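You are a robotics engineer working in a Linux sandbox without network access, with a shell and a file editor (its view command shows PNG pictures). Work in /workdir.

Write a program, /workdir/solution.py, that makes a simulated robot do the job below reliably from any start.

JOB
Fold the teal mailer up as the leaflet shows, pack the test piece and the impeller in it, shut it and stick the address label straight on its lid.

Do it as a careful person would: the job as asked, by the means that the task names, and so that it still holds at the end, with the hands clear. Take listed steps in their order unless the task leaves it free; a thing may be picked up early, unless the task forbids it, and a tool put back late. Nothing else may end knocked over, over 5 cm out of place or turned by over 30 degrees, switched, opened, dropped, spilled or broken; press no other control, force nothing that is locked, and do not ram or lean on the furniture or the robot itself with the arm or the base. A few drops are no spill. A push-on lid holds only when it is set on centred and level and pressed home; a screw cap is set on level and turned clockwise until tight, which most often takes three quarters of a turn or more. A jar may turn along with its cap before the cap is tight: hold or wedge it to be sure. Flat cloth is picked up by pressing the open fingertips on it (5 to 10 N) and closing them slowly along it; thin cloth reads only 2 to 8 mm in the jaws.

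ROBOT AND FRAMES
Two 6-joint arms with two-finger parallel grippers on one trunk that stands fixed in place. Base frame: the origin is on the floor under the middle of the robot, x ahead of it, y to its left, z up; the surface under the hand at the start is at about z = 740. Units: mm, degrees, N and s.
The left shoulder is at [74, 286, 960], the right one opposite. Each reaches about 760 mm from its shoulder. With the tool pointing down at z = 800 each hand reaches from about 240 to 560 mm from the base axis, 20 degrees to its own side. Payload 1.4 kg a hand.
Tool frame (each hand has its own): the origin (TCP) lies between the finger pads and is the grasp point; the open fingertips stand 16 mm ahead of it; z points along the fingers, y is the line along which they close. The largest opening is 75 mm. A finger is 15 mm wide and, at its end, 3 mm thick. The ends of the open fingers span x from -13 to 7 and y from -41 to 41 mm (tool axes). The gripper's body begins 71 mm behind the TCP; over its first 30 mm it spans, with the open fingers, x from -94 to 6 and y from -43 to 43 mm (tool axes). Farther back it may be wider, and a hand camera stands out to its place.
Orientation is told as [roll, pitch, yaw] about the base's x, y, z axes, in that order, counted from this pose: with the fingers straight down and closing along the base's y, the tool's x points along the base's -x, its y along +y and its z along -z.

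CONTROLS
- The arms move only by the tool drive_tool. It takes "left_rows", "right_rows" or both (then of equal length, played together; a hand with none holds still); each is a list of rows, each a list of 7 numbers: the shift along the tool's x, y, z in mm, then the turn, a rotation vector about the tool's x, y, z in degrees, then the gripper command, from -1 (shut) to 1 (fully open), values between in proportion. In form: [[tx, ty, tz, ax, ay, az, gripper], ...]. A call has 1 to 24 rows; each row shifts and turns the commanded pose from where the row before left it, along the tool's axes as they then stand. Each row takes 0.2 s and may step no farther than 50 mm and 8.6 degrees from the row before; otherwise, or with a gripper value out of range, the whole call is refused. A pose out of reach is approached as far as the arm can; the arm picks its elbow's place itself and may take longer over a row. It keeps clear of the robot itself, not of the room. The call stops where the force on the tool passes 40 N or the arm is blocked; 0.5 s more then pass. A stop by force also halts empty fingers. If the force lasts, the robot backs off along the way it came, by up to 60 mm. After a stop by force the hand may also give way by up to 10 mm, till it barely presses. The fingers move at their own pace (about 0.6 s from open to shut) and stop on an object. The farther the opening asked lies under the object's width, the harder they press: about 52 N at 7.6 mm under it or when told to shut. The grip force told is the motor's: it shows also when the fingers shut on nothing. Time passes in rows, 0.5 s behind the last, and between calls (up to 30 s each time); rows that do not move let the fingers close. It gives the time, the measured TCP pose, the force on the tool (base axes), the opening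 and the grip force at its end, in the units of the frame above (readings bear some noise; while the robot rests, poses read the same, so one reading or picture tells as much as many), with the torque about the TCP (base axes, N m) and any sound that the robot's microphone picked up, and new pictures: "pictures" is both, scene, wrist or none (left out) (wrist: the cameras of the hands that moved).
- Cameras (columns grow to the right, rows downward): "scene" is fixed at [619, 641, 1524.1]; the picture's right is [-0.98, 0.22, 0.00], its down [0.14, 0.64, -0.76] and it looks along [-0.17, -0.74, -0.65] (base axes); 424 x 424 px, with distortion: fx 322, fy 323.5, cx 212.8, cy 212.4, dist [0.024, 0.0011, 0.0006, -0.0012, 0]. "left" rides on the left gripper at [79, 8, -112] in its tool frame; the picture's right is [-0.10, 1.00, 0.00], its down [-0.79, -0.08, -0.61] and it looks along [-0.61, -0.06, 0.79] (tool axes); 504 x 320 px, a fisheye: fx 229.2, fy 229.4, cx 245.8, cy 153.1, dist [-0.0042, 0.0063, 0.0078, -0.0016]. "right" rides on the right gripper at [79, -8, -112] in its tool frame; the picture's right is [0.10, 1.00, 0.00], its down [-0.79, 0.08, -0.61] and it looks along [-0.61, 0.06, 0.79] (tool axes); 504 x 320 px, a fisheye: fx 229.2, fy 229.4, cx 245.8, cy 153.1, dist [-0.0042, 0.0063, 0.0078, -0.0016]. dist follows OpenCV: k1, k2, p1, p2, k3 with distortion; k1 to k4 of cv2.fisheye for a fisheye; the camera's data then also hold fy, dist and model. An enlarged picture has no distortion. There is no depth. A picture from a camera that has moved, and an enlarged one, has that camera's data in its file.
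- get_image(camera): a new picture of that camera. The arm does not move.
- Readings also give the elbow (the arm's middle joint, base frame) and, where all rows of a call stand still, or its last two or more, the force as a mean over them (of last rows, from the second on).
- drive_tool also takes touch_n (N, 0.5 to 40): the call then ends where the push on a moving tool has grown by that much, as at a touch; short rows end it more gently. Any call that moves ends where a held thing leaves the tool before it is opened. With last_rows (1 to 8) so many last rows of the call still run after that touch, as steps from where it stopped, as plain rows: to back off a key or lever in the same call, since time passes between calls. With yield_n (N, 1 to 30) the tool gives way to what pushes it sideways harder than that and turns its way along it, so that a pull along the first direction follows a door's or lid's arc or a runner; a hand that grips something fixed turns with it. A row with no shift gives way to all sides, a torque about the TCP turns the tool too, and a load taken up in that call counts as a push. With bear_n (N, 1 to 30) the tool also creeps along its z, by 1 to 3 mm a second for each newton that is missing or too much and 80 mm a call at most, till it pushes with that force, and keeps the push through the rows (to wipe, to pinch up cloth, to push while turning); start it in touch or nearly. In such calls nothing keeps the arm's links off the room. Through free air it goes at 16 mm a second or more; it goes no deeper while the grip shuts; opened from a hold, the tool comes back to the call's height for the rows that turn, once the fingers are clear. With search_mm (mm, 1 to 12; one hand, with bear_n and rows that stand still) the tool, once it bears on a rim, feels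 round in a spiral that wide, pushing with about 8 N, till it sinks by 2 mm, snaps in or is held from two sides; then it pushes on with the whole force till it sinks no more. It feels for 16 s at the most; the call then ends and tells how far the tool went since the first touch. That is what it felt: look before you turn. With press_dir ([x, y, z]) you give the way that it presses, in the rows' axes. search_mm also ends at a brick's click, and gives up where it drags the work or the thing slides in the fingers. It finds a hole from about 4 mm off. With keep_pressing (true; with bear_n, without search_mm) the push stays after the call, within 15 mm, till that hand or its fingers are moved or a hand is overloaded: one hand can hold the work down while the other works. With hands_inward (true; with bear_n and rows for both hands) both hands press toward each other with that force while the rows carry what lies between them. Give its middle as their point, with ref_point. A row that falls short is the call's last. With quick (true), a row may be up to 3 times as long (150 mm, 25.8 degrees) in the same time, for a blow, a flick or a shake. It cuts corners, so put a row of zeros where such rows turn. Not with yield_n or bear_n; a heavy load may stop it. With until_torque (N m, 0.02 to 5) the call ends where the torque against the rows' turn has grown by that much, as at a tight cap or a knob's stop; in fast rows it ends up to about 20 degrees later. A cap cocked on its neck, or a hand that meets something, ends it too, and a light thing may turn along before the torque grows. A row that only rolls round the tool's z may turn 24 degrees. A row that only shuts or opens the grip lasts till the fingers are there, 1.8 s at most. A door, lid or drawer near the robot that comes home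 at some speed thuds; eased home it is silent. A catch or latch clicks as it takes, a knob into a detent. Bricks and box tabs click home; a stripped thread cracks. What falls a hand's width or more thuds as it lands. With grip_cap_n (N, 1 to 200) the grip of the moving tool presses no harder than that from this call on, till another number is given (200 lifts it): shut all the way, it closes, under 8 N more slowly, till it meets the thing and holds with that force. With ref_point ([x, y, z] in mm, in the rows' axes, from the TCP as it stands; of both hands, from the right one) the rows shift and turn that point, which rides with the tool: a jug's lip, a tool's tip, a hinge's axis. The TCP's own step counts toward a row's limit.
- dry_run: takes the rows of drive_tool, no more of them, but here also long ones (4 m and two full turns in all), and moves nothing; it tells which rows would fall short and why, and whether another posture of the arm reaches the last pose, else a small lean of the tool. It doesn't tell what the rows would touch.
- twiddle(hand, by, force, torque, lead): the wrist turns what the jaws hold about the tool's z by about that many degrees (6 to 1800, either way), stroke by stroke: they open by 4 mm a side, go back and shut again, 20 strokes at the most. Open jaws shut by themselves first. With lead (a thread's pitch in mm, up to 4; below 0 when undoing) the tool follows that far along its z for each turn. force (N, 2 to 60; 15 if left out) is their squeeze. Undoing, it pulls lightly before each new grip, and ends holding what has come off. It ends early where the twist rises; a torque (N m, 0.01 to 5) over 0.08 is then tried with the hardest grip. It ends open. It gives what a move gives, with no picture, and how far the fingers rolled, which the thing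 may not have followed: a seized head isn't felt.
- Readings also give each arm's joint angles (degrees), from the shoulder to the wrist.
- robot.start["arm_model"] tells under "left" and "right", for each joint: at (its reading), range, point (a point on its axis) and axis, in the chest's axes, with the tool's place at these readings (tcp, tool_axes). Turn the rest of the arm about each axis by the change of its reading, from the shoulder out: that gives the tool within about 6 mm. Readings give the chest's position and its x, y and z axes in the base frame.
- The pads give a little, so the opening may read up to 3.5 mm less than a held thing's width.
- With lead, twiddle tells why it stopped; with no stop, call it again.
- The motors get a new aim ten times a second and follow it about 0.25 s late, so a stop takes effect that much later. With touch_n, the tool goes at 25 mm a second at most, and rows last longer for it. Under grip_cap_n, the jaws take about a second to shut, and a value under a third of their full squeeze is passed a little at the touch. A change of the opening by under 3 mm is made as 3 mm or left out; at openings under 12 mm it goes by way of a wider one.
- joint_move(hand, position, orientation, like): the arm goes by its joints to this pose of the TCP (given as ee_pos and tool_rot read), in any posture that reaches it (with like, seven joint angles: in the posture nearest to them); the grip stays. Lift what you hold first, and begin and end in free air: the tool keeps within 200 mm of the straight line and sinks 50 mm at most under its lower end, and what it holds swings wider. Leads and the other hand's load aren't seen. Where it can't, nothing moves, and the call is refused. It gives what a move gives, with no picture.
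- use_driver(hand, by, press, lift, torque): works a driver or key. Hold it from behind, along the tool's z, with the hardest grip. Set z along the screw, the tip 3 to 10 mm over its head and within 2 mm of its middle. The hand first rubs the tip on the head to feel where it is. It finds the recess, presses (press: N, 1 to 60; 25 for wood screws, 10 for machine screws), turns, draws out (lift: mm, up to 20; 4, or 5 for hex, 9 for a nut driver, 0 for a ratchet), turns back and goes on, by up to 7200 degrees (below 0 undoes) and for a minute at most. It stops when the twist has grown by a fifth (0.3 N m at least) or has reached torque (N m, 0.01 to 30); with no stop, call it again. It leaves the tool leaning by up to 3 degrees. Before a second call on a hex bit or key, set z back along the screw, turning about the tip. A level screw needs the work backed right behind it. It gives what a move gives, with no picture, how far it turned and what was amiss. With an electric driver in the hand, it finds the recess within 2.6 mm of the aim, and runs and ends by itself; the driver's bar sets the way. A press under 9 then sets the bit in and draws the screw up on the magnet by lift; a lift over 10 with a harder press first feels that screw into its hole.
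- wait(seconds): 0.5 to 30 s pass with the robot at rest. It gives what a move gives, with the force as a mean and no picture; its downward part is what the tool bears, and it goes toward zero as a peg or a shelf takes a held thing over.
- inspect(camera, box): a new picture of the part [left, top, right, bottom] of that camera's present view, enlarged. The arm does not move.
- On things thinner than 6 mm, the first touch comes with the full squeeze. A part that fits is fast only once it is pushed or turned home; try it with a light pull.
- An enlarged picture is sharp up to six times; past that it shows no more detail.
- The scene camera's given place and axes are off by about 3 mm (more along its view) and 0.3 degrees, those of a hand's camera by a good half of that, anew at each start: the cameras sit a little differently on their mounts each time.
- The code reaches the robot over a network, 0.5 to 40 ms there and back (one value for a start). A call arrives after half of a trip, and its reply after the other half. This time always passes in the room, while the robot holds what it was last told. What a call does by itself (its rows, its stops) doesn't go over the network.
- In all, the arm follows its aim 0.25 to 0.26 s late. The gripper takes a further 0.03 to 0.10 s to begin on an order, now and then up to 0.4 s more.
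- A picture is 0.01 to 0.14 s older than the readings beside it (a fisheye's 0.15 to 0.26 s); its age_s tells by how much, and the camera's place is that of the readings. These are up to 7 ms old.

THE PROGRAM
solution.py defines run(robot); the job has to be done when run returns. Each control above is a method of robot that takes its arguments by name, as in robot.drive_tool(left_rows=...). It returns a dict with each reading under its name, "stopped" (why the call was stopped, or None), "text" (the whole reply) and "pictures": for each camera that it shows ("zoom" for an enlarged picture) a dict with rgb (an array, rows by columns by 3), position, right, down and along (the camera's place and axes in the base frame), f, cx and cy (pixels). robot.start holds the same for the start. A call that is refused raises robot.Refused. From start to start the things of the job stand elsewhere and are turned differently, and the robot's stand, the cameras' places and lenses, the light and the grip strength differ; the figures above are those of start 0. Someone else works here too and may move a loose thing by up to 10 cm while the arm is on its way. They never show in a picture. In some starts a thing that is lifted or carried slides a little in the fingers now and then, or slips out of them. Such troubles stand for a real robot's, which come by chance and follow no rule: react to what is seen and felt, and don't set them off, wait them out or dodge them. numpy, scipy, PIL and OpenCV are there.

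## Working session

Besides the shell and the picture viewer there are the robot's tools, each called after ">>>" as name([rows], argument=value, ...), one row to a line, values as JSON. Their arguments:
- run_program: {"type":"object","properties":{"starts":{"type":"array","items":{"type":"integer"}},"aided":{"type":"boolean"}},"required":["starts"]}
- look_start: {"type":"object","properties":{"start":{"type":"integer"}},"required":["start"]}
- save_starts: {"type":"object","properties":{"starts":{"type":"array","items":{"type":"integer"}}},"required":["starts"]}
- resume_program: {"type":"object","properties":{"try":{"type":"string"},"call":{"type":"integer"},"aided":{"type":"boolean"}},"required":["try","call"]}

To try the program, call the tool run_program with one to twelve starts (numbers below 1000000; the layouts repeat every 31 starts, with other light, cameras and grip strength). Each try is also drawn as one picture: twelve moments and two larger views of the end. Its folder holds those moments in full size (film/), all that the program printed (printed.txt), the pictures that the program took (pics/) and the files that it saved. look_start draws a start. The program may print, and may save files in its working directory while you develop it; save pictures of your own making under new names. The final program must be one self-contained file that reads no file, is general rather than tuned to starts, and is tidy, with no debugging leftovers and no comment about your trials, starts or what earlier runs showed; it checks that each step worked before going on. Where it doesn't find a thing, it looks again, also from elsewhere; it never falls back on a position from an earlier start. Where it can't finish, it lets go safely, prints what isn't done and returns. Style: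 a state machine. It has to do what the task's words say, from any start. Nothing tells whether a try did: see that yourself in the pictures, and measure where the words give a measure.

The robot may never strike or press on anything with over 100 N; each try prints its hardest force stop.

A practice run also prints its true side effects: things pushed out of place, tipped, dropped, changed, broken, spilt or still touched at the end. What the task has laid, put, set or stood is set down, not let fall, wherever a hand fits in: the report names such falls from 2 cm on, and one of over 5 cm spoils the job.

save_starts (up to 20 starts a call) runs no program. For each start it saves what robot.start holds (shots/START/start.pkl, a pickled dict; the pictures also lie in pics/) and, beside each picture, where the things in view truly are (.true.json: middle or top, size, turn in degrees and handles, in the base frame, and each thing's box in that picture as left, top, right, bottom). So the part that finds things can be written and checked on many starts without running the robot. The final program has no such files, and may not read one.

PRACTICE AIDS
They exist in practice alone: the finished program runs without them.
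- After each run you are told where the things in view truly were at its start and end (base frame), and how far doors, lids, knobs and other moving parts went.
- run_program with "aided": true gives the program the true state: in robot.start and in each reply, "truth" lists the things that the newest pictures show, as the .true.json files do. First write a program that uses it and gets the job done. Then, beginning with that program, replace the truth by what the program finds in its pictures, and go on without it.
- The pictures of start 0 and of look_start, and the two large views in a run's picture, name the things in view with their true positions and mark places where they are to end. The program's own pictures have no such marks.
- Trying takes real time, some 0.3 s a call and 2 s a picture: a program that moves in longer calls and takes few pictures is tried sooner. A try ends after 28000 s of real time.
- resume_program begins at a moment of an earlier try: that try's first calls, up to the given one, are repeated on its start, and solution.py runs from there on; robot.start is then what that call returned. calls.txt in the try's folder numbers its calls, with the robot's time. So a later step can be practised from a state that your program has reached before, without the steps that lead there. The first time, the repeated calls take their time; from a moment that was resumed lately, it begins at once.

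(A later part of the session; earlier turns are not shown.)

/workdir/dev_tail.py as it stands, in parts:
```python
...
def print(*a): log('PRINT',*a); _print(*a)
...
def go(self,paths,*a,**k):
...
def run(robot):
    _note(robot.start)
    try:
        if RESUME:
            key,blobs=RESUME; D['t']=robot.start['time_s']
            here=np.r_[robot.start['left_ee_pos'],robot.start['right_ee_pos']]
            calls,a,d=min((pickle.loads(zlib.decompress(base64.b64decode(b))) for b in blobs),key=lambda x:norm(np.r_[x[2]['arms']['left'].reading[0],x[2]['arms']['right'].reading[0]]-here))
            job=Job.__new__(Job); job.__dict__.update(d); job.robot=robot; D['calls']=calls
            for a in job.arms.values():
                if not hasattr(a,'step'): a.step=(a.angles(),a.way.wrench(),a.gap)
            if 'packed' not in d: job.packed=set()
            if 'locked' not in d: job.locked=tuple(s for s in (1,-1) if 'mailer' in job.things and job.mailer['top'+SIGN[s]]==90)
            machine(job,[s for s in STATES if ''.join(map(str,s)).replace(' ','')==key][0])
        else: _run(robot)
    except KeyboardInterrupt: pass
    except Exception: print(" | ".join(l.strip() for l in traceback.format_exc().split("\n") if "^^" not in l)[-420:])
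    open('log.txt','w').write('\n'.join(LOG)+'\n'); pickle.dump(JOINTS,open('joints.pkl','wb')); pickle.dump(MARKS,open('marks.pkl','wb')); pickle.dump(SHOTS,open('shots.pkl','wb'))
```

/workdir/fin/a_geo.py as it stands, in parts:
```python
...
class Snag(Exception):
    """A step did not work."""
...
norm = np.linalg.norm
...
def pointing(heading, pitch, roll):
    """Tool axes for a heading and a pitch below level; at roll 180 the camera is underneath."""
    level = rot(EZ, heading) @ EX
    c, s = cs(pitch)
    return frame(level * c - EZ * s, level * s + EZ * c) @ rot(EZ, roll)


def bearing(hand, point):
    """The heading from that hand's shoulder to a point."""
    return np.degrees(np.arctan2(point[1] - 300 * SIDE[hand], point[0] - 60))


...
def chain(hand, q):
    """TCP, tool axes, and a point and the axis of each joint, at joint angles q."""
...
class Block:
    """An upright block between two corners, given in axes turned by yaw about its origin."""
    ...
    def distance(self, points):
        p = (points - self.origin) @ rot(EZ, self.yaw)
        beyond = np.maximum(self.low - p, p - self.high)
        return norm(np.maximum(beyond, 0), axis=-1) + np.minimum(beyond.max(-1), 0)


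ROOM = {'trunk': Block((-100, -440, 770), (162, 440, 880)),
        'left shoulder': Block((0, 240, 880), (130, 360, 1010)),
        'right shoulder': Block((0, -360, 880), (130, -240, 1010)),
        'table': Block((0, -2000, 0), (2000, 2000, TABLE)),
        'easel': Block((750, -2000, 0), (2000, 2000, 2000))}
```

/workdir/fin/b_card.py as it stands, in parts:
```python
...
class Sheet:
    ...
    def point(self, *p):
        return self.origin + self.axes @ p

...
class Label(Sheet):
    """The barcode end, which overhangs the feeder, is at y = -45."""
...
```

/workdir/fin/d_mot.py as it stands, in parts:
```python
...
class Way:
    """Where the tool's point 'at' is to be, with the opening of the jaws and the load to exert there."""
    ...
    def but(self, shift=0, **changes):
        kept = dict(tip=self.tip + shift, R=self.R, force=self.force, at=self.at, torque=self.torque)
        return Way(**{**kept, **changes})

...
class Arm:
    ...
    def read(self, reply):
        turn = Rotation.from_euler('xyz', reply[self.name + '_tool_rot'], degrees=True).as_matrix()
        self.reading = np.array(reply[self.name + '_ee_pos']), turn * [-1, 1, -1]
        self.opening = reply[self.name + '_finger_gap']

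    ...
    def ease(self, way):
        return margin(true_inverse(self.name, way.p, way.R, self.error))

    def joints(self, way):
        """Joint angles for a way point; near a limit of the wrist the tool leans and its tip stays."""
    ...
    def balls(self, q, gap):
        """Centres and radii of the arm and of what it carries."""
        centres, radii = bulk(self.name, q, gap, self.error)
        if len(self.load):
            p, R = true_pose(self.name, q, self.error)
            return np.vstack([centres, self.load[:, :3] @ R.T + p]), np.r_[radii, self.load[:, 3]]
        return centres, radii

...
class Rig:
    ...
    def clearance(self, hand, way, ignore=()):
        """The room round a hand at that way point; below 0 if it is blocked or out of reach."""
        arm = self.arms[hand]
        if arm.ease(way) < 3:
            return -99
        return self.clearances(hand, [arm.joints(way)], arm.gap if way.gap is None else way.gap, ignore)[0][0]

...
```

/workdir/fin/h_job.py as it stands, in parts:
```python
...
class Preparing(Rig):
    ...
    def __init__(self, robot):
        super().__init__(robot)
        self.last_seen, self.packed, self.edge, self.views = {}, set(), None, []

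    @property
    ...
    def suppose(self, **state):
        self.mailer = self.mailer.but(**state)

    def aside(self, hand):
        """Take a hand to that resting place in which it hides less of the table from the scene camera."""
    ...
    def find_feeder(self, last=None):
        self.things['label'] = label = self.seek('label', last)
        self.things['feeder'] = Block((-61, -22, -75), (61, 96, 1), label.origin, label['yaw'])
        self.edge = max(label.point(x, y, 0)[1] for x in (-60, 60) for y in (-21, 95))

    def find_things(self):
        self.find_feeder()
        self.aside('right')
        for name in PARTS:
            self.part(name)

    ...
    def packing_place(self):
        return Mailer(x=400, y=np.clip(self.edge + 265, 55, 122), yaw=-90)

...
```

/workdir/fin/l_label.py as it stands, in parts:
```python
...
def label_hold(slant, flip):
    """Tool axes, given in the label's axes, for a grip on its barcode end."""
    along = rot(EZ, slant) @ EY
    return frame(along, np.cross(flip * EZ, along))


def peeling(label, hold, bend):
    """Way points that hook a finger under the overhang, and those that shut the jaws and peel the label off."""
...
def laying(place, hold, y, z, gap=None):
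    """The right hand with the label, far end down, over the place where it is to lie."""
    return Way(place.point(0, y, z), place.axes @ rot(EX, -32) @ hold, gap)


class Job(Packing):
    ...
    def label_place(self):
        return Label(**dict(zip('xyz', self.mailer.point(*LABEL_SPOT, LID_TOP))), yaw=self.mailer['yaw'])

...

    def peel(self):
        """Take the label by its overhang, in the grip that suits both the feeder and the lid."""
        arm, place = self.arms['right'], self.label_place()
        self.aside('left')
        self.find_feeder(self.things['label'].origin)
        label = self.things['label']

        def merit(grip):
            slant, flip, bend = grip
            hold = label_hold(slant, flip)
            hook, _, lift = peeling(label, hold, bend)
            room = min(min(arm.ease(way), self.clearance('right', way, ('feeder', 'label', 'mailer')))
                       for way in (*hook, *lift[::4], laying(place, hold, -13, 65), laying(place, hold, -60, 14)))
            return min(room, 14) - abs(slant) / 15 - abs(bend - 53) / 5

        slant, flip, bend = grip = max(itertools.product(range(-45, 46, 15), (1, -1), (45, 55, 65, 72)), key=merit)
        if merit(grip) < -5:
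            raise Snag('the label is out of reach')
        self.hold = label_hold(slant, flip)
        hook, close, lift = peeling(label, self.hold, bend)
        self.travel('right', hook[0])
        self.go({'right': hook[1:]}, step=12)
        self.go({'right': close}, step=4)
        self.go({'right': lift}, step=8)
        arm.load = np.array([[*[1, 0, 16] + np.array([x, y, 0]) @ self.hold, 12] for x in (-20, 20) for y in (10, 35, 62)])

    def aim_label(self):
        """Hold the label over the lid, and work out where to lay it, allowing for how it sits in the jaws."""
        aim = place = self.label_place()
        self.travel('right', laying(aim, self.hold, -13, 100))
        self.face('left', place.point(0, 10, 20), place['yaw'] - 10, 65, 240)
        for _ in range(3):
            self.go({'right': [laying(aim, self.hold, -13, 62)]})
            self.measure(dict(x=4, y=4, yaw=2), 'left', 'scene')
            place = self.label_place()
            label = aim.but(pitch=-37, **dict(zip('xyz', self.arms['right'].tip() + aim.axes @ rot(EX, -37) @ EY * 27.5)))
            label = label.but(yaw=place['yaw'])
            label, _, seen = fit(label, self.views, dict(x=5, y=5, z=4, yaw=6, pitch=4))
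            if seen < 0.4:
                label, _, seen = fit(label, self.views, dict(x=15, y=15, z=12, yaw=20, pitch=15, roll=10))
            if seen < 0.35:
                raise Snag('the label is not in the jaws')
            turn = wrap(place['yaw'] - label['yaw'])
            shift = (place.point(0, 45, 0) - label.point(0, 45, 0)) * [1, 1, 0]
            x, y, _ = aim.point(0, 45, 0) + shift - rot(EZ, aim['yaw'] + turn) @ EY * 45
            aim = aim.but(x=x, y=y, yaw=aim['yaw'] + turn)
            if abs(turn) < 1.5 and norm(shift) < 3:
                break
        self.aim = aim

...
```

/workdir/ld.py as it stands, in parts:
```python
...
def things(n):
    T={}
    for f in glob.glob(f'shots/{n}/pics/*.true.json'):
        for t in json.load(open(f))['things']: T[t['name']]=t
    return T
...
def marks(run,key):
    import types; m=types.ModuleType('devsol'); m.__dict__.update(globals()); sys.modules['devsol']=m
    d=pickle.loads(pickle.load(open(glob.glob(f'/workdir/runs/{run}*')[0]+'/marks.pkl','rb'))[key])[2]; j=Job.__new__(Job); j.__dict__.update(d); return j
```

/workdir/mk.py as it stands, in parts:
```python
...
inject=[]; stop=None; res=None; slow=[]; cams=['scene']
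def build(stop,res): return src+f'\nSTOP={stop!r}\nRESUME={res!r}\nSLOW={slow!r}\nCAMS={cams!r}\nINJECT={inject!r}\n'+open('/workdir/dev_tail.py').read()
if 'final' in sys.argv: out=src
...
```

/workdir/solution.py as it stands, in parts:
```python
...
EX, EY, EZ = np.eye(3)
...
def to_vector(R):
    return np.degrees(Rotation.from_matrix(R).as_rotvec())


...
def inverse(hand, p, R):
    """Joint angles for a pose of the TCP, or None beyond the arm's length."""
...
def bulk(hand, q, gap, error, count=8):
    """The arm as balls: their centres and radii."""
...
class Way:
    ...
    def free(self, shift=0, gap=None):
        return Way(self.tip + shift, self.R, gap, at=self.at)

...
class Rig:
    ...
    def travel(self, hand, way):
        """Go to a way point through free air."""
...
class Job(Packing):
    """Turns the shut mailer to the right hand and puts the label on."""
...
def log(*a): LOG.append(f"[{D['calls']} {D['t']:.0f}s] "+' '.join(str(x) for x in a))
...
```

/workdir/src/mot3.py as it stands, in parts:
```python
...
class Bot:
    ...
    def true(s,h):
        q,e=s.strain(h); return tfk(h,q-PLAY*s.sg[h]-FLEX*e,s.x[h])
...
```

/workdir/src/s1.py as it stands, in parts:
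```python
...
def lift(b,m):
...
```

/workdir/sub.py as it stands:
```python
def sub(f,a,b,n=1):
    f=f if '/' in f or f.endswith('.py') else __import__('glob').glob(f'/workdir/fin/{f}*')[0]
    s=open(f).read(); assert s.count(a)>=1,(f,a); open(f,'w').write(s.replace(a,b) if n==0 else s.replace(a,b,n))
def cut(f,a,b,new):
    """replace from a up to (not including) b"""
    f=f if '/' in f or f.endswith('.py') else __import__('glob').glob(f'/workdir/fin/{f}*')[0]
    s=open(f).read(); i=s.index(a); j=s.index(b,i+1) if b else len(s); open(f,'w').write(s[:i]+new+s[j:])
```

View /workdir/runs/095_start97/film.png

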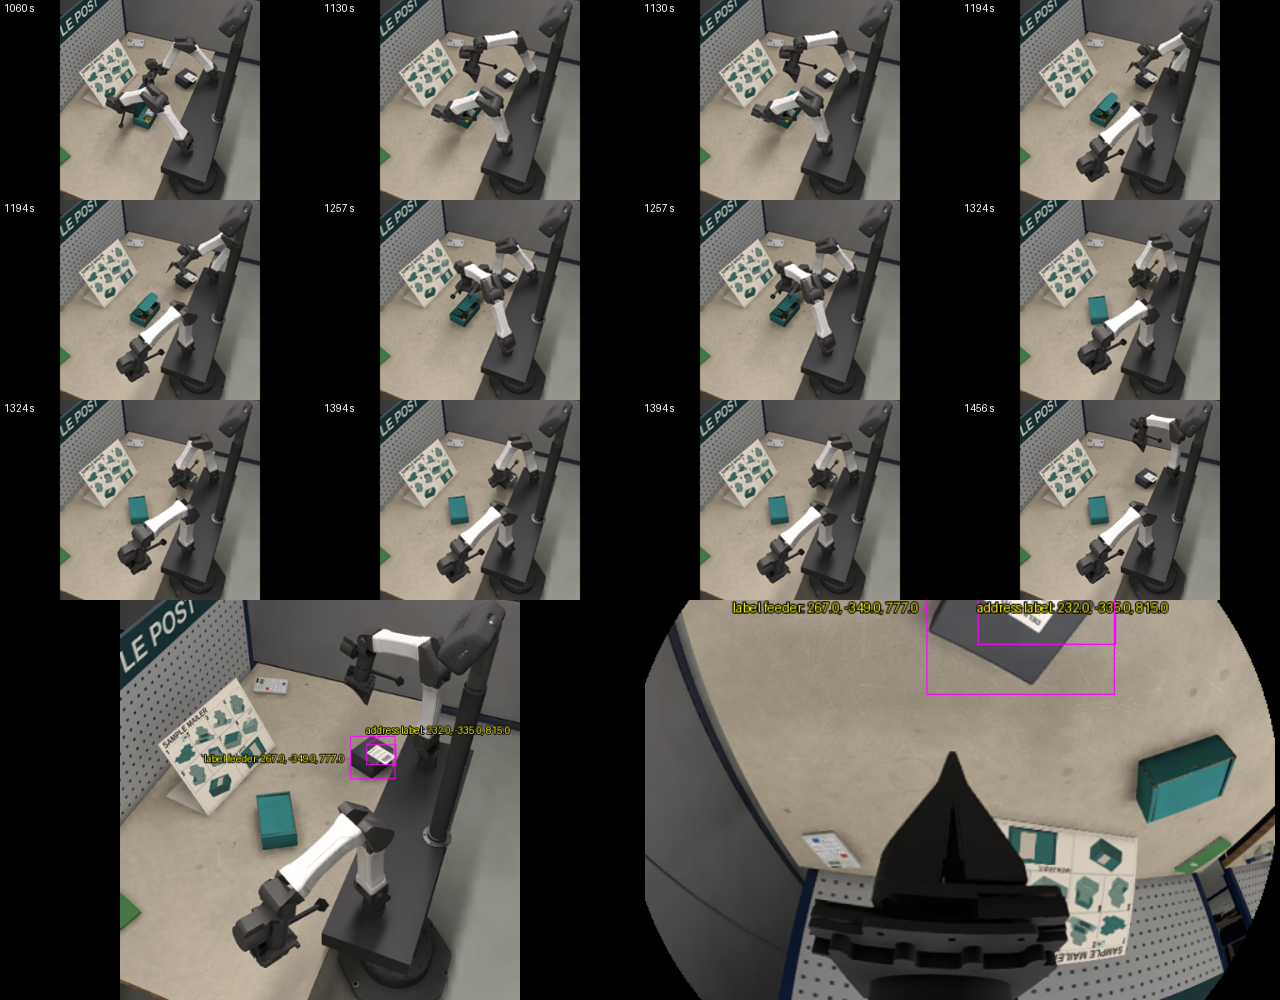

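```bash
cd /workdir && ls shots | head -40 | tr '\n' ' '; cat ld.py; cat > lab31.py <<'EOF'
exec(open('/workdir/ld.py').read())
import json,glob
L={}
for d in glob.glob('/workdir/shots/*'):
    n=int(d.split('/')[-1])
    for f in glob.glob(d+'/**/*.true.json',recursive=True):
        t=json.load(open(f)); t=t if isinstance(t,list) else t.get('things',t)
        for e in t:
            if e['name']=='address label': L[n%31]=(e['centre'],e['yaw'])
pickle.dump(L,open('/workdir/labels.pkl','wb'))
for k in sorted(L): print(k,L[k])
EOF
python3 lab31.py
```

```text
0 1 10 11 12 13 14 15 16 17 18 19 2 20 21 22 23 24 25 26 27 28 29 3 30 4 5 6 7 8 9 import glob,pickle,json,time,sys,os
os.chdir('/workdir')
exec(''.join(open(f).read() for f in sorted(glob.glob('/workdir/fin/[a-y]_*.py'))),globals())
np.set_printoptions(precision=1,suppress=True,linewidth=200)
TRUE={'front':'front wall','back':'back wall','lid':'lid','flap':'tuck flap'}
for _n,_s in (('+','right '),('-','left ')):
    TRUE.update({k+_n:_s+v for k,v in {'front ear':'front ear','back ear':'back ear','outer':'outer wall','top':'wall top','inner':'inner wall','wing':'lid wing'}.items()})
def things(n):
    T={}
    for f in glob.glob(f'shots/{n}/pics/*.true.json'):
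        for t in json.load(open(f))['things']: T[t['name']]=t
    return T
def reading(r,h): return np.array(r[h+'_ee_pos']),Rotation.from_euler('xyz',r[h+'_tool_rot'],degrees=True).as_matrix()@np.diag([-1.,1,-1])
def overlay(v,sheets,gamma=.75):
    im=(255*np.clip(v.rgb/np.percentile(v.rgb,99),0,1)**gamma).astype('u1'); im[v.hidden>0]=im[v.hidden>0]//2+np.array([50,0,50],'u1')
    for s,col in zip(sheets,((255,0,0),(255,255,0))):
        for p,_ in s.rims(v.eye): cv2.polylines(im,[np.round(v.pixels(p)*8).astype('i4')],True,col,1,cv2.LINE_AA,3)
    return im
def sheet(ims,nc,sc=1):
    ims=[cv2.resize(i,None,fx=sc,fy=sc,interpolation=cv2.INTER_AREA if sc<1 else cv2.INTER_CUBIC) for i in ims]; h,w=max(i.shape[0] for i in ims),max(i.shape[1] for i in ims)
    M=np.zeros((h*((len(ims)+nc-1)//nc),w*min(nc,len(ims)),3),'u1')
    for k,i in enumerate(ims): M[h*(k//nc):h*(k//nc)+i.shape[0],w*(k%nc):w*(k%nc)+i.shape[1]]=i
    cv2.imwrite('/workdir/pics/m.png',M[...,::-1])

def shot_view(s):
    pic=s['cam']; h=s['name']
    if h=='zoom': v=View(pic,pic['position'],camera_axes(pic))
    else:
        p,R=s['meas'][h]; e=(pic['position']-p)@R; A=R.T@camera_axes(pic); x=s['x'][h]; p,R=s['true'][h]
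        v=View(pic,p+R@(x[12:15]+from_vector(x[15:])@e),R@from_vector(x[15:])@A)
    for k in SIDE:
        p,R=s['true'][k]; q=true_inverse(k,p,R,s['x'][k])
        v.hide_gripper(p,R,s['gap'][k],3)
        if k!=h: c,r=bulk(k,q,0,s['x'][k]); v.hide_balls(c[:80],r[:80])
    return v
def truth_mailer(T,m):
    T={t['name'].replace('teal mailer ',''):t for t in T}; st={k:T[v]['now'] for k,v in TRUE.items() if v in T}
    if 'teal mailer' in T: t=T['teal mailer']; st.update(x=t['centre'][0],y=t['centre'][1],yaw=t['yaw'])
    return m.but(**st)
def shots(run):
    S=pickle.load(open(glob.glob(f'/workdir/runs/{run}*')[0]+'/shots.pkl','rb'))
    return S
def sview(s):
    v=View({**s['pic'],'rgb':cv2.imdecode(s['pic']['rgb'],-1)},s['eye'],s['axes']); v.hidden=cv2.imdecode(s['hidden'],-1); return v
def marks(run,key):
    import types; m=types.ModuleType('devsol'); m.__dict__.update(globals()); sys.modules['devsol']=m
    d=pickle.loads(pickle.load(open(glob.glob(f'/workdir/runs/{run}*')[0]+'/marks.pkl','rb'))[key])[2]; j=Job.__new__(Job); j.__dict__.update(d); return j
0 ([477.0, -477.0, 815.0], -125.0)
1 ([338.0, -453.0, 815.0], -80.0)
2 ([278.0, -428.0, 815.0], -115.0)
3 ([353.0, -389.0, 815.0], -91.0)
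4 ([232.0, -335.0, 815.0], -112.0)
5 ([368.0, -412.0, 815.0], -91.0)
6 ([406.0, -194.0, 815.0], -106.0)
7 ([572.0, -258.0, 815.0], -99.0)
8 ([418.0, -324.0, 815.0], -88.0)
9 ([248.0, -429.0, 815.0], -93.0)
10 ([419.0, -375.0, 815.0], -101.0)
11 ([437.0, -255.0, 815.0], -125.0)
12 ([530.0, -399.0, 815.0], -67.0)
13 ([504.0, -295.0, 815.0], -115.0)
14 ([512.0, -427.0, 815.0], -69.0)
15 ([538.0, -399.0, 815.0], -53.0)
16 ([366.0, -371.0, 815.0], -81.0)
17 ([424.0, -313.0, 815.0], -98.0)
18 ([421.0, -374.0, 815.0], -121.0)
19 ([471.0, -440.0, 815.0], -89.0)
20 ([450.0, -441.0, 815.0], -89.0)
21 ([444.0, -471.0, 815.0], -59.0)
22 ([363.0, -390.0, 815.0], -90.0)
23 ([389.0, -424.0, 815.0], -84.0)
24 ([328.0, -479.0, 815.0], -129.0)
25 ([392.0, -359.0, 815.0], -114.0)
26 ([544.0, -428.0, 815.0], -60.0)
27 ([530.0, -287.0, 815.0], -92.0)
28 ([346.0, -308.0, 815.0], -115.0)
29 ([313.0, -268.0, 815.0], -112.0)
30 ([348.0, -408.0, 815.0], -121.0)
```

```bash
cd /workdir && cat > lab32.py <<'EOF'
exec(open('/workdir/ld.py').read())
L=pickle.load(open('labels.pkl','rb'))
j=marks('095_start97','peel'); arm=j.arms['right']
j.arms['left'].reading=j.arms['left'].command=chain('left',np.array([-58.6, 6.7, 101.9, 63.5, 88.8, 1.9]))[:2]
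arm.error*=0
for k in ([int(a) for a in sys.argv[1:]] or sorted(L)):
    c,yaw=L[k]; label=Label(x=c[0],y=c[1],z=815,yaw=yaw); j.things['label']=label
    j.things['feeder']=Block((-61, -22, -75), (61, 96, 1), label.origin, label['yaw'])
    j.edge=max(label.point(x, y, 0)[1] for x in (-60, 60) for y in (-21, 95))
    j.suppose(x=465,y=j.packing_place()['y'],yaw=-57); place=j.label_place()
    out=[]
    for slant,flip,bend in itertools.product(range(-45, 46, 15), (1, -1), (45, 55, 65, 72)):
        hold=label_hold(slant,flip); hook,_,lift=peeling(label,hold,bend)
        ways=(*hook, *lift[::4], laying(place, hold, -13, 65), laying(place, hold, -60, 14))
        e=[arm.ease(w) for w in ways]; r=[j.clearance('right',w,('feeder','label','mailer')) for w in ways]
        room=min(min(e),min(r)); out.append((min(room,14)-abs(slant)/15-abs(bend-53)/5,slant,flip,bend,np.round(e).astype(int),np.round(r).astype(int)))
    out.sort(key=lambda o:-o[0]); o=out[0]
    print(k,c[:2],yaw,'merit %.1f'%o[0],*o[1:])
EOF
python3 lab32.py
```

```text
0 [477.0, -477.0] -125.0 merit 13.6 0 1 55 [21 21 21 21 21 27 27] [132  72  59  90 167 127  76]
1 [338.0, -453.0] -80.0 merit 13.6 0 1 55 [45 38 37 39 50 27 27] [ 70  63  59  74 103 127  76]
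2 [278.0, -428.0] -115.0 merit 11.6 -30 -1 55 [23 16 17 18 30 39 37] [ 37  34  44  46  75 106  45]
3 [353.0, -389.0] -91.0 merit 13.6 0 1 55 [28 20 20 22 36 27 27] [ 75  42  46  52 108 127  76]
4 [232.0, -335.0] -112.0 merit 2.2 -45 -1 72 [21 35 39 34 16 24 23] [15  9 19 23 73 97 46]
5 [368.0, -412.0] -91.0 merit 13.6 0 1 55 [34 25 26 28 42 27 27] [ 98  66  59  76 129 127  76]
6 [406.0, -194.0] -106.0 merit 13.6 0 -1 55 [49 42 42 44 56 39 41] [132  72  59  90 167 120  56]
7 [572.0, -258.0] -99.0 merit 13.6 0 1 55 [18 18 18 19 19 26 26] [132  72  59  90 167 127  76]
8 [418.0, -324.0] -88.0 merit 13.6 0 1 55 [33 25 26 28 42 27 27] [106  72  59  89 140 127  76]
9 [248.0, -429.0] -93.0 merit 4.8 45 1 55 [10 21 24 21  8 32 31] [14 10 19 37 73 97 46]
10 [419.0, -375.0] -101.0 merit 13.6 0 1 55 [33 25 26 28 37 27 27] [102  72  59  84 136 127  76]
11 [437.0, -255.0] -125.0 merit 13.6 0 -1 55 [54 53 53 55 52 37 38] [132  72  59  90 167 117  52]
12 [530.0, -399.0] -67.0 merit 13.6 0 1 55 [56 61 62 62 51 27 27] [132  72  59  90 167 127  76]
13 [504.0, -295.0] -115.0 merit 13.6 0 -1 55 [62 56 57 58 60 36 37] [132  72  59  90 167 115  51]
14 [512.0, -427.0] -69.0 merit 13.6 0 1 55 [55 60 61 61 50 27 27] [132  72  59  90 167 127  76]
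15 [538.0, -399.0] -53.0 merit 13.6 0 1 55 [41 52 54 51 37 27 27] [132  72  59  90 165 127  76]
16 [366.0, -371.0] -81.0 merit 13.6 0 1 55 [33 25 25 27 41 27 27] [ 95  65  59  74 126 127  76]
17 [424.0, -313.0] -98.0 merit 13.6 0 1 55 [29 22 23 26 29 27 27] [102  72  59  85 136 127  76]
18 [421.0, -374.0] -121.0 merit 13.6 0 -1 55 [41 34 35 37 50 36 37] [132  72  59  90 166 115  51]
19 [471.0, -440.0] -89.0 merit 13.6 0 1 55 [55 49 50 52 55 27 27] [132  72  59  90 167 127  76]
20 [450.0, -441.0] -89.0 merit 13.6 0 1 55 [52 45 46 48 57 27 27] [132  72  59  90 167 127  76]
21 [444.0, -471.0] -59.0 merit 13.6 0 1 55 [40 52 55 52 38 27 27] [132  72  59  90 167 127  76]
22 [363.0, -390.0] -90.0 merit 13.6 0 1 55 [30 22 22 24 38 27 27] [ 85  52  55  62 118 127  76]
23 [389.0, -424.0] -84.0 merit 13.6 0 1 55 [42 35 36 37 50 27 27] [120  72  59  90 153 127  76]
24 [328.0, -479.0] -129.0 merit 13.6 0 -1 55 [26 17 18 20 35 36 37] [ 81  46  51  57 114 115  51]
25 [392.0, -359.0] -114.0 merit 13.6 0 1 55 [19 16 17 19 21 27 27] [ 77  44  49  56 115 127  76]
26 [544.0, -428.0] -60.0 merit 13.6 0 1 55 [44 55 57 54 39 27 27] [132  72  59  90 167 127  76]
27 [530.0, -287.0] -92.0 merit 13.6 0 1 55 [30 30 30 30 30 27 27] [132  72  59  90 167 127  76]
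28 [346.0, -308.0] -115.0 merit 13.6 0 -1 55 [30 21 21 23 36 36 37] [ 73  50  53  59 106 115  51]
29 [313.0, -268.0] -112.0 merit 13.6 0 -1 55 [29 20 19 21 35 36 37] [ 43  41  41  47  76 116  52]
30 [348.0, -408.0] -121.0 merit 13.6 0 -1 55 [26 17 17 20 35 36 37] [ 83  50  54  61 118 115  51]
```

```bash
cd /workdir && cat > lab33.py <<'EOF'
exec(open('/workdir/ld.py').read())
L=pickle.load(open('labels.pkl','rb'))
j=marks('095_start97','peel'); arm=j.arms['right']
j.arms['left'].reading=j.arms['left'].command=chain('left',np.array([-58.6, 6.7, 101.9, 63.5, 88.8, 1.9]))[:2]
def near(q,gap):
    c,r=arm.balls(q,gap); o=[]
    for n in ('trunk','right shoulder','feeder'):
        d=(ROOM.get(n) or j.things[n]).distance(c)-r; d[:8]=999; i=d.argmin(); o.append(f'{n[:7]} {d[i]:.0f} cap{i//8}.{i%8} {c[i].round()}')
    return ' | '.join(o)
label=Label(x=228,y=-334,z=815,yaw=-112); j.things['label']=label
j.things['feeder']=Block((-61, -22, -75), (61, 96, 1), label.origin, label['yaw'])
print('stopped',near(np.array([39.1, 15.8, 138. , 57.6, 124.2, -9.8]),75))
hook,_,lift=peeling(label,label_hold(-45,-1),72)
for w in hook: print(w.tip,arm.joints(w),near(arm.joints(w),w.gap))
place=j.label_place(); out=[]
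for slant,flip,bend in itertools.product(range(-90, 91, 15), (1, -1), (0,15,30,45, 55, 65, 72,80)):
    hold=label_hold(slant,flip); hook,_,lift=peeling(label,hold,bend)
    ways=(*hook, *lift[::4], laying(place, hold, -13, 65), laying(place, hold, -60, 14))
    e=[arm.ease(w) for w in ways]; r=[j.clearance('right',w,('feeder','label','mailer')) for w in ways]
    room=min(min(e)+10,min(r)); out.append((room,slant,flip,bend,np.round(e).astype(int),np.round(r).astype(int),round(j.clearance('right',hook[2],('label','mailer','trunk','right shoulder'))),round(j.clearance('right',laying(place, hold, -29, 6),('label',)))))
out.sort(key=lambda o:-o[0])
for o in out[:14]: print('%.0f'%o[0],*o[1:])
EOF
python3 lab33.py; grep -rh "robot's body" runs/*/log.txt | head -5 | cut -c1-160
```

```text
stopped trunk 5 cap10.4 [ 170. -284.  879.] | right s 34 cap10.7 [ 167. -260.  897.] | feeder 45 cap11.3 [ 188. -264.  840.]
[ 179.8 -314.5  875. ] [ 38.3  11.8 135.4  63.7 124.  -10.1] trunk 11 cap10.1 [ 175. -306.  883.] | right s 38 cap10.7 [ 171. -258.  920.] | feeder 57 cap11.4 [ 196. -246.  860.]
[ 178.9 -314.1  815. ] [ 38.9  24.2 138.7  48.3 123.7  -9.6] trunk 5 cap10.7 [ 170. -258.  860.] | right s 42 cap10.7 [ 170. -258.  860.] | feeder 15 cap13.3 [ 278. -297.  834.]
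[ 189.1 -318.3  802. ] [ 36.4  27.6 137.9  44.6 125.2 -12. ] trunk 15 cap10.7 [ 180. -262.  847.] | right s 54 cap9.7 [ 193. -289.  972.] | feeder 2 cap13.3 [ 288. -301.  821.]
10 -45 -1 80 [24 38 39 36 18 22 21] [11 10 20 29 70 97 46] 0 -4
5 -45 -1 72 [24 36 37 36 20 22 21] [11  5 15 20 70 97 46] 2 -4
4 -30 -1 80 [29 29 30 30 23 35 33] [ 11   4  14  30  69 115  54] 7 -4
0 -45 -1 65 [24 35 35 35 21 22 21] [10  0 10 13 60 97 46] 9 -4
-2 -15 -1 80 [31 21 22 22 27 47 49] [ 10  -2   6  31  59 114  51] 8 -4
-4 -30 -1 72 [30 26 26 27 26 35 33] [ 10  -4   6  19  60 115  54] 7 -4
-8 0 -1 80 [28 16 16 17 29 41 40] [  9  -8  -1  26  50 119  55] 8 -4
-9 -15 -1 72 [28 18 17 18 30 47 49] [  9  -9  -2  13  49 114  51] 8 -4
-10 -30 -1 65 [29 24 24 25 28 35 33] [  8 -10   0   7  47 115  54] 13 -4
-12 -45 -1 55 [23 33 34 34 22 22 21] [ -1 -12  -1   1  36  97  46] 12 -4
-13 15 -1 80 [26 13 14 15 28 37 34] [  8 -13  -6  10  41 126  65] 8 -4
-14 0 -1 72 [24 12 10 13 31 41 40] [  7 -14  -9   3  38 119  55] 9 -4
-15 -15 -1 65 [25 15 13 15 30 47 49] [  6 -15  -9  -5  35 114  51] 14 -4
-16 15 -1 72 [23  9  7 10 29 37 34] [  6 -16 -15 -16  31 126  65] 8 -4
[65 89s] PRINT calibrate: row 16 (row 16: the arm would meet the robot's body; short by 1.0 mm and 3.0 degrees)
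[25 35s] PRINT calibrate: row 24 (row 24: the arm would meet the robot's body; short by 4.0 mm and 6.0 degrees)
[256 519s] PRINT fold_ears: row 20 (row 20: the arm would meet the robot's body; short by 7.0 mm and 7.0 degrees)
[625 1317s] SHORT ["row 3 (row 3: the arm would meet the robot's body; short by 12.0 mm and 0.0 degrees)"]
[628 1320s] PRINT Trying to peel the label off: row 3 (row 3: the arm would meet the robot's body; short by 12.0 mm and 0.0 degrees)
```

```bash
cd /workdir && python3 mk.py 094_start97:turn && cat >> solution.py <<'EOF'

def probe(self):
    arm=self.arms['right']; label=self.things['label']
    hook,_,_=peeling(label,label_hold(-45,-1),72)
    self.travel('right',hook[0].free(40*EX+20*EZ))
    def limit(w):
        p,R=chain('right',arm.joints(w.free(40*EX)))[:2]; p0,R0=arm.command
        rows=[[*map(float,(p-p0)@R0),*map(float,to_vector(R0.T@R)),w.gap/37.5-1]]+[[*map(float,-3*EX@R),0,0,0,w.gap/37.5-1]]*23
        r=self.robot.dry_run(right_rows=rows); t=r['text']; n=re.findall(r'row (\d+)',t)
        k=int(n[0]) if n else 99
        q=inverse('right',p-3*(k-1.5)*EX,R); c,rr=bulk('right',q,w.gap,np.zeros(18)); d=ROOM['trunk'].distance(c)-rr; d[:8]=999; i=d.argmin()
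        log('limit row',k,'margin',40-3*(k-1.5),'model',round(d[i]),i//8,i%8,c[i].round(),t[:110].replace('\n',' '))
    for s,f,b in ((-45,-1,72),(-45,-1,80),(-30,-1,72),(0,-1,80),(0,-1,55)):
        hook,close,_=peeling(label,label_hold(s,f),b); log(s,f,b)
        for w in (hook[0].free(20*EZ,hook[0].gap),*hook,close[-1]):
            try: limit(w)
            except Exception as e: log('err',e)
    raise KeyboardInterrupt
Job.turn=probe
EOF
```

```text
resume 094_start97 call 608
2299 lines
```

>>> resume_program(try="094_start97", call=608, aided=true)

```text
start 97: the program ran to its end; ended at 1289 s after 26 calls; force stops 0; side effects: none; picture: runs/096_start97/film.png
truly, at the start (base frame, mm): teal mailer middle [378.0, -60.0, 741.0], turned -115.0 degrees; test piece middle [211.0, 80.0, 749.0], turned -151.0 degrees; teal mailer inside top [382.0, -62.0, 743.0], turned -115.0 degrees; impeller middle [397.0, 356.0, 749.0], turned 45.0 degrees; address label middle [232.0, -335.0, 815.0], turned -112.0 degrees; teal mailer right outer wall middle [325.0, -173.0, 741.0], turned to -0.0 degrees (shut 90.0, open 0.0); teal mailer right front ear middle [251.0, -127.0, 741.0], turned to -0.0 degrees (shut 90.0, open 0.0); teal mailer right wall top middle [310.0, -205.0, 741.0], turned to 0.0 degrees (shut 90.0, open 0.0); teal mailer right inner wall middle [295.0, -236.0, 741.0], turned to 0.0 degrees (shut 90.0, open 0.0); teal mailer front wall middle [299.0, -23.0, 741.0], turned to 0.0 degrees (shut 90.0, open 0.0); teal mailer right back ear middle [407.0, -201.0, 741.0], turned to 0.0 degrees (shut 90.0, open 0.0); teal mailer back wall middle [458.0, -98.0, 741.0], turned to -0.0 degrees (shut 90.0, open 0.0); teal mailer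 left front ear middle [349.0, 81.0, 741.0], turned to -0.0 degrees (shut 90.0, open 0.0); label feeder middle [267.0, -349.0, 777.0], turned -112.0 degrees; teal mailer right lid wing middle [491.0, -230.0, 741.0], turned to 0.0 degrees (shut 90.0, open 0.0); teal mailer left outer wall middle [432.0, 53.0, 741.0], turned to -0.0 degrees (shut 90.0, open 0.0)
truly, at the end (base frame, mm): address label middle [232.0, -335.0, 815.0], turned -112.0 degrees; label feeder middle [267.0, -349.0, 777.0], turned -112.0 degrees; teal mailer left wall top middle [452.0, 139.0, 805.0], turned to 81.3 degrees (shut 90.0, open 0.0); teal mailer left lid wing middle [451.0, 126.0, 780.0], turned to 103.2 degrees (shut 90.0, open 0.0); teal mailer lid middle [436.0, 50.0, 802.0], turned to 91.5 degrees (shut 90.0, open 0.0); teal mailer left outer wall middle [453.0, 142.0, 773.0], turned to 89.6 degrees (shut 90.0, open 0.0); teal mailer front wall middle [379.0, 61.0, 773.0], turned to 89.3 degrees (shut 90.0, open 0.0); teal mailer tuck flap middle [382.0, 60.0, 772.0], turned to 88.1 degrees (shut 90.0, open 0.0); teal mailer back wall middle [490.0, 40.0, 773.0], turned to 90.9 degrees (shut 90.0, open 0.0); teal mailer right wall top middle [418.0, -38.0, 805.0], turned to 81.3 degrees (shut 90.0, open 0.0); teal mailer right inner wall middle [419.0, -34.0, 775.0], turned to 97.9 degrees (shut 90.0, open 0.0); teal mailer right outer wall middle [418.0, -41.0, 773.0], turned to 89.6 degrees (shut 90.0, open 0.0)
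truly, parts that move: teal mailer right outer wall turns from 90 (shut) to 0 (open) degrees: -0 at the start, -0 to 89.6 on the way, 89.6 at the end; teal mailer right front ear turns from 90 (shut) to 0 (open) degrees: -0 at the start, -0 to -0 on the way, -0 at the end; teal mailer right wall top turns from 90 (shut) to 0 (open) degrees: 0 at the start, 0 to 81.3 on the way, 81.3 at the end; teal mailer right inner wall turns from 90 (shut) to 0 (open) degrees: 0 at the start, 0 to 97.9 on the way, 97.9 at the end; teal mailer front wall turns from 90 (shut) to 0 (open) degrees: 0 at the start, 0 to 89.3 on the way, 89.3 at the end; teal mailer right back ear turns from 90 (shut) to 0 (open) degrees: 0 at the start, 0 to 0 on the way, 0 at the end; teal mailer back wall turns from 90 (shut) to 0 (open) degrees: -0 at the start, -0 to 90.9 on the way, 90.9 at the end; teal mailer left front ear turns from 90 (shut) to 0 (open) degrees: -0 at the start, -0 to -0 on the way, -0 at the end
```

```bash
cd /workdir && cut -c12-200 runs/096_start97/log.txt
```

```text
 -45 -1 72
 limit row 99 margin -252.5 model -15 11 7 [ -41. -190.  868.] every row is in reach
 limit row 99 margin -252.5 model -35 11 7 [ -41. -190.  848.] every row is in reach
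 limit row 20 margin -15.5 model -16 10 7 [ 149. -251.  851.] right hand would fall short: row 20, 21, 22, 23, 24 (row 20: the arm would meet the robot's body; short by 5.0
 limit row 23 margin -24.5 model -14 10 7 [ 151. -255.  838.] right hand would fall short: row 23, 24 (row 23: the arm would meet the robot's body; short by 3.0 mm and 0.0 
 limit row 18 margin -9.5 model -1 8 7 [ 164. -239.  869.] right hand would fall short: row 18, 19, 20, 21, 22, 23, 24 (row 18: the arm would meet the robot's body; shor
 -45 -1 80
 limit row 99 margin -252.5 model -14 11 7 [ -44. -190.  869.] every row is in reach
 limit row 99 margin -252.5 model -34 11 7 [ -44. -190.  849.] every row is in reach
 limit row 22 margin -21.5 model -16 10 7 [ 149. -254.  854.] right hand would fall short: row 22, 23, 24 (row 22: the arm would meet the robot's body; short by 4.0 mm and 
 limit row 99 margin -252.5 model -59 7 3 [  23. -203.  824.] every row is in reach
 limit row 21 margin -18.5 model -2 8 7 [ 163. -243.  876.] right hand would fall short: row 21, 22, 23, 24 (row 21: the arm would meet the robot's body; short by 5.0 mm 
 -30 -1 72
 limit row 99 margin -252.5 model 8 11 0 [ -71. -302.  891.] every row is in reach
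 limit row 99 margin -252.5 model -12 11 0 [ -71. -302.  871.] every row is in reach
 limit row 21 margin -18.5 model -22 10 6 [ 143. -269.  858.] right hand would fall short: row 21, 22, 23, 24 (row 21: the arm would meet the robot's body; short by 4.0 mm 
 limit row 22 margin -21.5 model -18 10 7 [ 147. -267.  853.] right hand would fall short: row 22, 23, 24 (row 22: the arm would meet the robot's body; short by 5.0 mm and 
 limit row 19 margin -12.5 model 3 8 7 [ 152. -254.  886.] right hand would fall short: row 19, 20, 21, 22, 23, 24 (row 19: the arm would meet the robot's body; short by
 0 -1 80
 limit row 99 margin -252.5 model 18 10 0 [ -71. -317.  901.] every row is in reach
 limit row 99 margin -252.5 model -2 10 0 [ -71. -316.  881.] every row is in reach
 limit row 24 margin -27.5 model -26 10 4 [ 138. -309.  857.] right hand would fall short: row 24 (row 24: the arm would meet the robot's body; short by 4.0 mm and 0.0 degr
 limit row 99 margin -252.5 model -45 11 2 [ -58. -286.  836.] every row is in reach
 limit row 23 margin -24.5 model 0 10 5 [ 165. -321.  878.] right hand would fall short: row 23, 24 (row 23: the arm would meet the robot's body; short by 4.0 mm and 0.0 
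 0 -1 55
 limit row 15 margin -0.5 model 25 10 0 [ 176. -308.  905.] right hand would fall short: row 15, 16, 17, 18, 19, 20, 21, 22, 23, 24 (row 15: the arm would meet the robot'
 limit row 14 margin 2.5 model 12 10 1 [ 172. -305.  892.] right hand would fall short: row 14, 15, 16, 17, 18, 19, 20, 21, 22, 23, 24 (row 14: the arm would meet the ro
 limit row 8 margin 20.5 model -11 10 7 [ 147. -287.  872.] right hand would fall short: row 8, 9, 10, 11, 12, 13, 14, 15, 16, 17, 18, 19, 20, 21, 22, 23, 24 (row 8: the 
 err the right hand cannot reach [ 230. -318.  802.]
 limit row 8 margin 20.5 model 1 8 7 [ 144. -287.  884.] right hand would fall short: row 8, 9, 10, 11, 12, 13, 14, 15, 16, 17, 18, 19, 20, 21, 22, 23, 24 (row 8: the 
```

```bash
cd /workdir && python3 - <<'EOF'
s=open('solution.py').read()
s=s.replace("self.travel('right',hook[0].free(40*EX+20*EZ))","self.travel('right',hook[0].free(40*EX+20*EZ,75))")
s=s.replace("for w in (hook[0].free(20*EZ,hook[0].gap),*hook,close[-1]):","for w in (*hook,hook[1].free(30*EZ,75)):").replace("((-45,-1,72),(-45,-1,80),(-30,-1,72),(0,-1,80),(0,-1,55))","((-45,-1,72),(-45,-1,80),(-30,-1,72),(-30,-1,80),(-15,-1,80),(0,-1,80))").replace("t[:110]","t[-45:]")
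open('solution.py','w').write(s)
EOF
```

```text
(no output)
```

>>> resume_program(try="094_start97", call=608)

```text
start 97: the program ran to its end; ended at 1289 s after 26 calls; force stops 0; side effects: none; picture: runs/097_start97/film.png
truly, at the start (base frame, mm): teal mailer middle [378.0, -60.0, 741.0], turned -115.0 degrees; test piece middle [211.0, 80.0, 749.0], turned -151.0 degrees; teal mailer inside top [382.0, -62.0, 743.0], turned -115.0 degrees; impeller middle [397.0, 356.0, 749.0], turned 45.0 degrees; address label middle [232.0, -335.0, 815.0], turned -112.0 degrees; teal mailer right outer wall middle [325.0, -173.0, 741.0], turned to -0.0 degrees (shut 90.0, open 0.0); teal mailer right front ear middle [251.0, -127.0, 741.0], turned to -0.0 degrees (shut 90.0, open 0.0); teal mailer right wall top middle [310.0, -205.0, 741.0], turned to 0.0 degrees (shut 90.0, open 0.0); teal mailer right inner wall middle [295.0, -236.0, 741.0], turned to 0.0 degrees (shut 90.0, open 0.0); teal mailer front wall middle [299.0, -23.0, 741.0], turned to 0.0 degrees (shut 90.0, open 0.0); teal mailer right back ear middle [407.0, -201.0, 741.0], turned to 0.0 degrees (shut 90.0, open 0.0); teal mailer back wall middle [458.0, -98.0, 741.0], turned to -0.0 degrees (shut 90.0, open 0.0); teal mailer left front ear middle [349.0, 81.0, 741.0], turned to -0.0 degrees (shut 90.0, open 0.0); label feeder middle [267.0, -349.0, 777.0], turned -112.0 degrees; teal mailer right lid wing middle [491.0, -230.0, 741.0], turned to 0.0 degrees (shut 90.0, open 0.0); teal mailer left outer wall middle [432.0, 53.0, 741.0], turned to -0.0 degrees (shut 90.0, open 0.0)
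truly, at the end (base frame, mm): address label middle [232.0, -335.0, 815.0], turned -112.0 degrees; label feeder middle [267.0, -349.0, 777.0], turned -112.0 degrees; teal mailer left wall top middle [452.0, 139.0, 805.0], turned to 81.3 degrees (shut 90.0, open 0.0); teal mailer left lid wing middle [451.0, 126.0, 780.0], turned to 103.2 degrees (shut 90.0, open 0.0); teal mailer lid middle [436.0, 50.0, 802.0], turned to 91.5 degrees (shut 90.0, open 0.0); teal mailer left outer wall middle [453.0, 142.0, 773.0], turned to 89.6 degrees (shut 90.0, open 0.0); teal mailer front wall middle [379.0, 61.0, 773.0], turned to 89.3 degrees (shut 90.0, open 0.0); teal mailer tuck flap middle [382.0, 60.0, 772.0], turned to 88.1 degrees (shut 90.0, open 0.0); teal mailer back wall middle [490.0, 40.0, 773.0], turned to 90.9 degrees (shut 90.0, open 0.0); teal mailer right wall top middle [418.0, -38.0, 805.0], turned to 81.3 degrees (shut 90.0, open 0.0); teal mailer right inner wall middle [419.0, -34.0, 775.0], turned to 97.9 degrees (shut 90.0, open 0.0); teal mailer right outer wall middle [418.0, -41.0, 773.0], turned to 89.6 degrees (shut 90.0, open 0.0)
truly, parts that move: teal mailer right outer wall turns from 90 (shut) to 0 (open) degrees: -0 at the start, -0 to 89.6 on the way, 89.6 at the end; teal mailer right front ear turns from 90 (shut) to 0 (open) degrees: -0 at the start, -0 to -0 on the way, -0 at the end; teal mailer right wall top turns from 90 (shut) to 0 (open) degrees: 0 at the start, 0 to 81.3 on the way, 81.3 at the end; teal mailer right inner wall turns from 90 (shut) to 0 (open) degrees: 0 at the start, 0 to 97.9 on the way, 97.9 at the end; teal mailer front wall turns from 90 (shut) to 0 (open) degrees: 0 at the start, 0 to 89.3 on the way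, 89.3 at the end; teal mailer right back ear turns from 90 (shut) to 0 (open) degrees: 0 at the start, 0 to 0 on the way, 0 at the end; teal mailer back wall turns from 90 (shut) to 0 (open) degrees: -0 at the start, -0 to 90.9 on the way, 90.9 at the end; teal mailer left front ear turns from 90 (shut) to 0 (open) degrees: -0 at the start, -0 to -0 on the way, -0 at the end
```

```bash
cd /workdir && cut -c12-90 runs/097_start97/log.txt
```

```text
 -45 -1 72
 limit row 99 margin -252.5 model -35 11 7 [ -41. -190.  848.] every row is in 
 limit row 12 margin 8.5 model 8 10 7 [ 173. -251.  851.] lear posture reaches 
 limit row 16 margin -3.5 model 7 10 7 [ 172. -255.  838.] lear posture reaches
 limit row 18 margin -9.5 model -8 10 6 [ 157. -259.  875.] lear posture reache
 -45 -1 80
 limit row 99 margin -252.5 model -34 11 7 [ -44. -190.  849.] every row is in 
 limit row 14 margin 2.5 model 8 10 7 [ 173. -254.  854.] lear posture reaches 
 limit row 17 margin -6.5 model 9 10 7 [ 174. -259.  851.] lear posture reaches
 limit row 18 margin -9.5 model -3 10 6 [ 162. -262.  878.] lear posture reache
 -30 -1 72
 limit row 99 margin -252.5 model -12 11 0 [ -71. -302.  871.] every row is in 
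 limit row 11 margin 11.5 model 5 10 7 [ 170. -263.  865.] lear posture reaches
 limit row 13 margin 5.5 model 9 10 7 [ 174. -267.  853.] lear posture reaches 
 limit row 18 margin -9.5 model -8 10 4 [ 157. -282.  873.] lear posture reache
 -30 -1 80
 limit row 99 margin -252.5 model -13 11 0 [ -71. -304.  870.] every row is in 
 limit row 14 margin 2.5 model 3 10 7 [ 168. -267.  869.] lear posture reaches 
 limit row 17 margin -6.5 model 5 10 7 [ 170. -272.  866.] lear posture reaches
 limit row 19 margin -12.5 model -7 10 4 [ 158. -285.  875.] lear posture reach
 -15 -1 80
 limit row 99 margin -252.5 model -7 11 0 [ -69. -306.  876.] every row is in r
 limit row 15 margin -0.5 model -4 10 7 [ 160. -284.  879.] lear posture reache
 limit row 18 margin -9.5 model -4 10 7 [ 161. -289.  876.] lear posture reache
 limit row 20 margin -15.5 model -9 10 3 [ 156. -299.  874.] 3.0, 26.0, -6.0] d
 0 -1 80
 limit row 21 margin -18.5 model -2 10 0 [ 163. -316.  881.] 6.0, 12.0, -8.0] d
 limit row 15 margin -0.5 model -7 10 6 [ 157. -306.  876.] lear posture reache
 limit row 17 margin -6.5 model -3 10 6 [ 162. -311.  873.] lear posture reache
 limit row 20 margin -15.5 model -8 10 2 [ 157. -313.  869.] 0.0, 28.0, -5.0] d
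```

```bash
cd /workdir && cp -r fin fin_bak_0 && cat > e1.py <<'EOF'
exec(open('/workdir/sub.py').read())
cut('l_', "    def peel(self):", "    def aim_label(self):", '''    def label_grip(self):
        """The grip on the label that best suits both the feeder and the lid: its room, hold and bend."""
        arm, label, place, rated = self.arms['right'], self.things['label'], self.label_place(), []
        for slant, flip, bend in itertools.product(range(-45, 46, 15), (1, -1), (45, 55, 65)):
            hold = label_hold(slant, flip)
            hook, _, lift = peeling(label, hold, bend)
            room = min(min(arm.ease(way) + 8, self.clearance('right', way, ('feeder', 'label', 'mailer')))
                       for way in (*hook, *lift[::4], laying(place, hold, -13, 65), laying(place, hold, -60, 14)))
            rated.append((min(room, 22) - abs(slant) / 15 - abs(bend - 53) / 5, room, hold, bend))
        return max(rated, key=lambda entry: entry[0])[1:]

    def draw_feeder(self, distance):
        """Draw the feeder a little way from the trunk, with the fingertips on its top."""
        spot = self.things['label'].point(0, 70, 0)
        way = max((Way(spot, pointing(bearing('right', spot), 90, roll), 0) for roll in (90, 180, 270)),
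                  key=lambda way: self.clearance('right', way, ('feeder', 'label')))
        self.travel('right', way.free(45 * EZ, 0))
        self.go({'right': [way.free(8 * EZ), *(way.but(force=-push * EZ) for push in range(0, 13, 2)),
                           way.but(distance * EX, force=3 * EX - 12 * EZ), way.but(distance * EX, force=-6 * EZ),
                           way.but(distance * EX), way.free(distance * EX + 45 * EZ)]}, step=5)

    def peel(self):
        """Take the label by its overhang."""
        self.aside('left')
        self.find_feeder(self.things['label'].origin)
        room, self.hold, bend = self.label_grip()
        spare = 32 - norm(self.things['label'].origin - self.label_home)
        if room < 16 and spare > 12:
            self.draw_feeder(spare)
            raise Snag('the feeder stood too close to the trunk')
        if room < 5:
            raise Snag('the label is out of reach')
        hook, close, lift = peeling(self.things['label'], self.hold, bend)
        self.travel('right', hook[0])
        self.go({'right': hook[1:]}, step=12)
        self.go({'right': close}, step=4)
        self.go({'right': lift}, step=8)
        self.arms['right'].load = np.array([[*[1, 0, 16] + np.array([x, y, 0]) @ self.hold, 12]
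                                            for x in (-20, 20) for y in (10, 35, 62)])

''')
sub('h_', """        self.find_feeder()
        self.aside('right')
""", """        self.find_feeder()
        self.label_home = self.things['label'].origin
        self.aside('right')
""")
sub('h_', """        self.last_seen, self.packed, self.edge, self.views = {}, set(), None, []
""", """        self.last_seen, self.packed, self.views = {}, set(), []
        self.edge = self.label_home = None
""")
sub('dev_tail.py', """            if 'packed' not in d: job.packed=set()
""", """            if 'packed' not in d: job.packed=set()
            if 'label_home' not in d and 'label' in job.things: job.label_home=job.things['label'].origin
""")
EOF
python3 e1.py && python3 mk.py 094_start97:turn
```

```text
resume 094_start97 call 608
2316 lines
```

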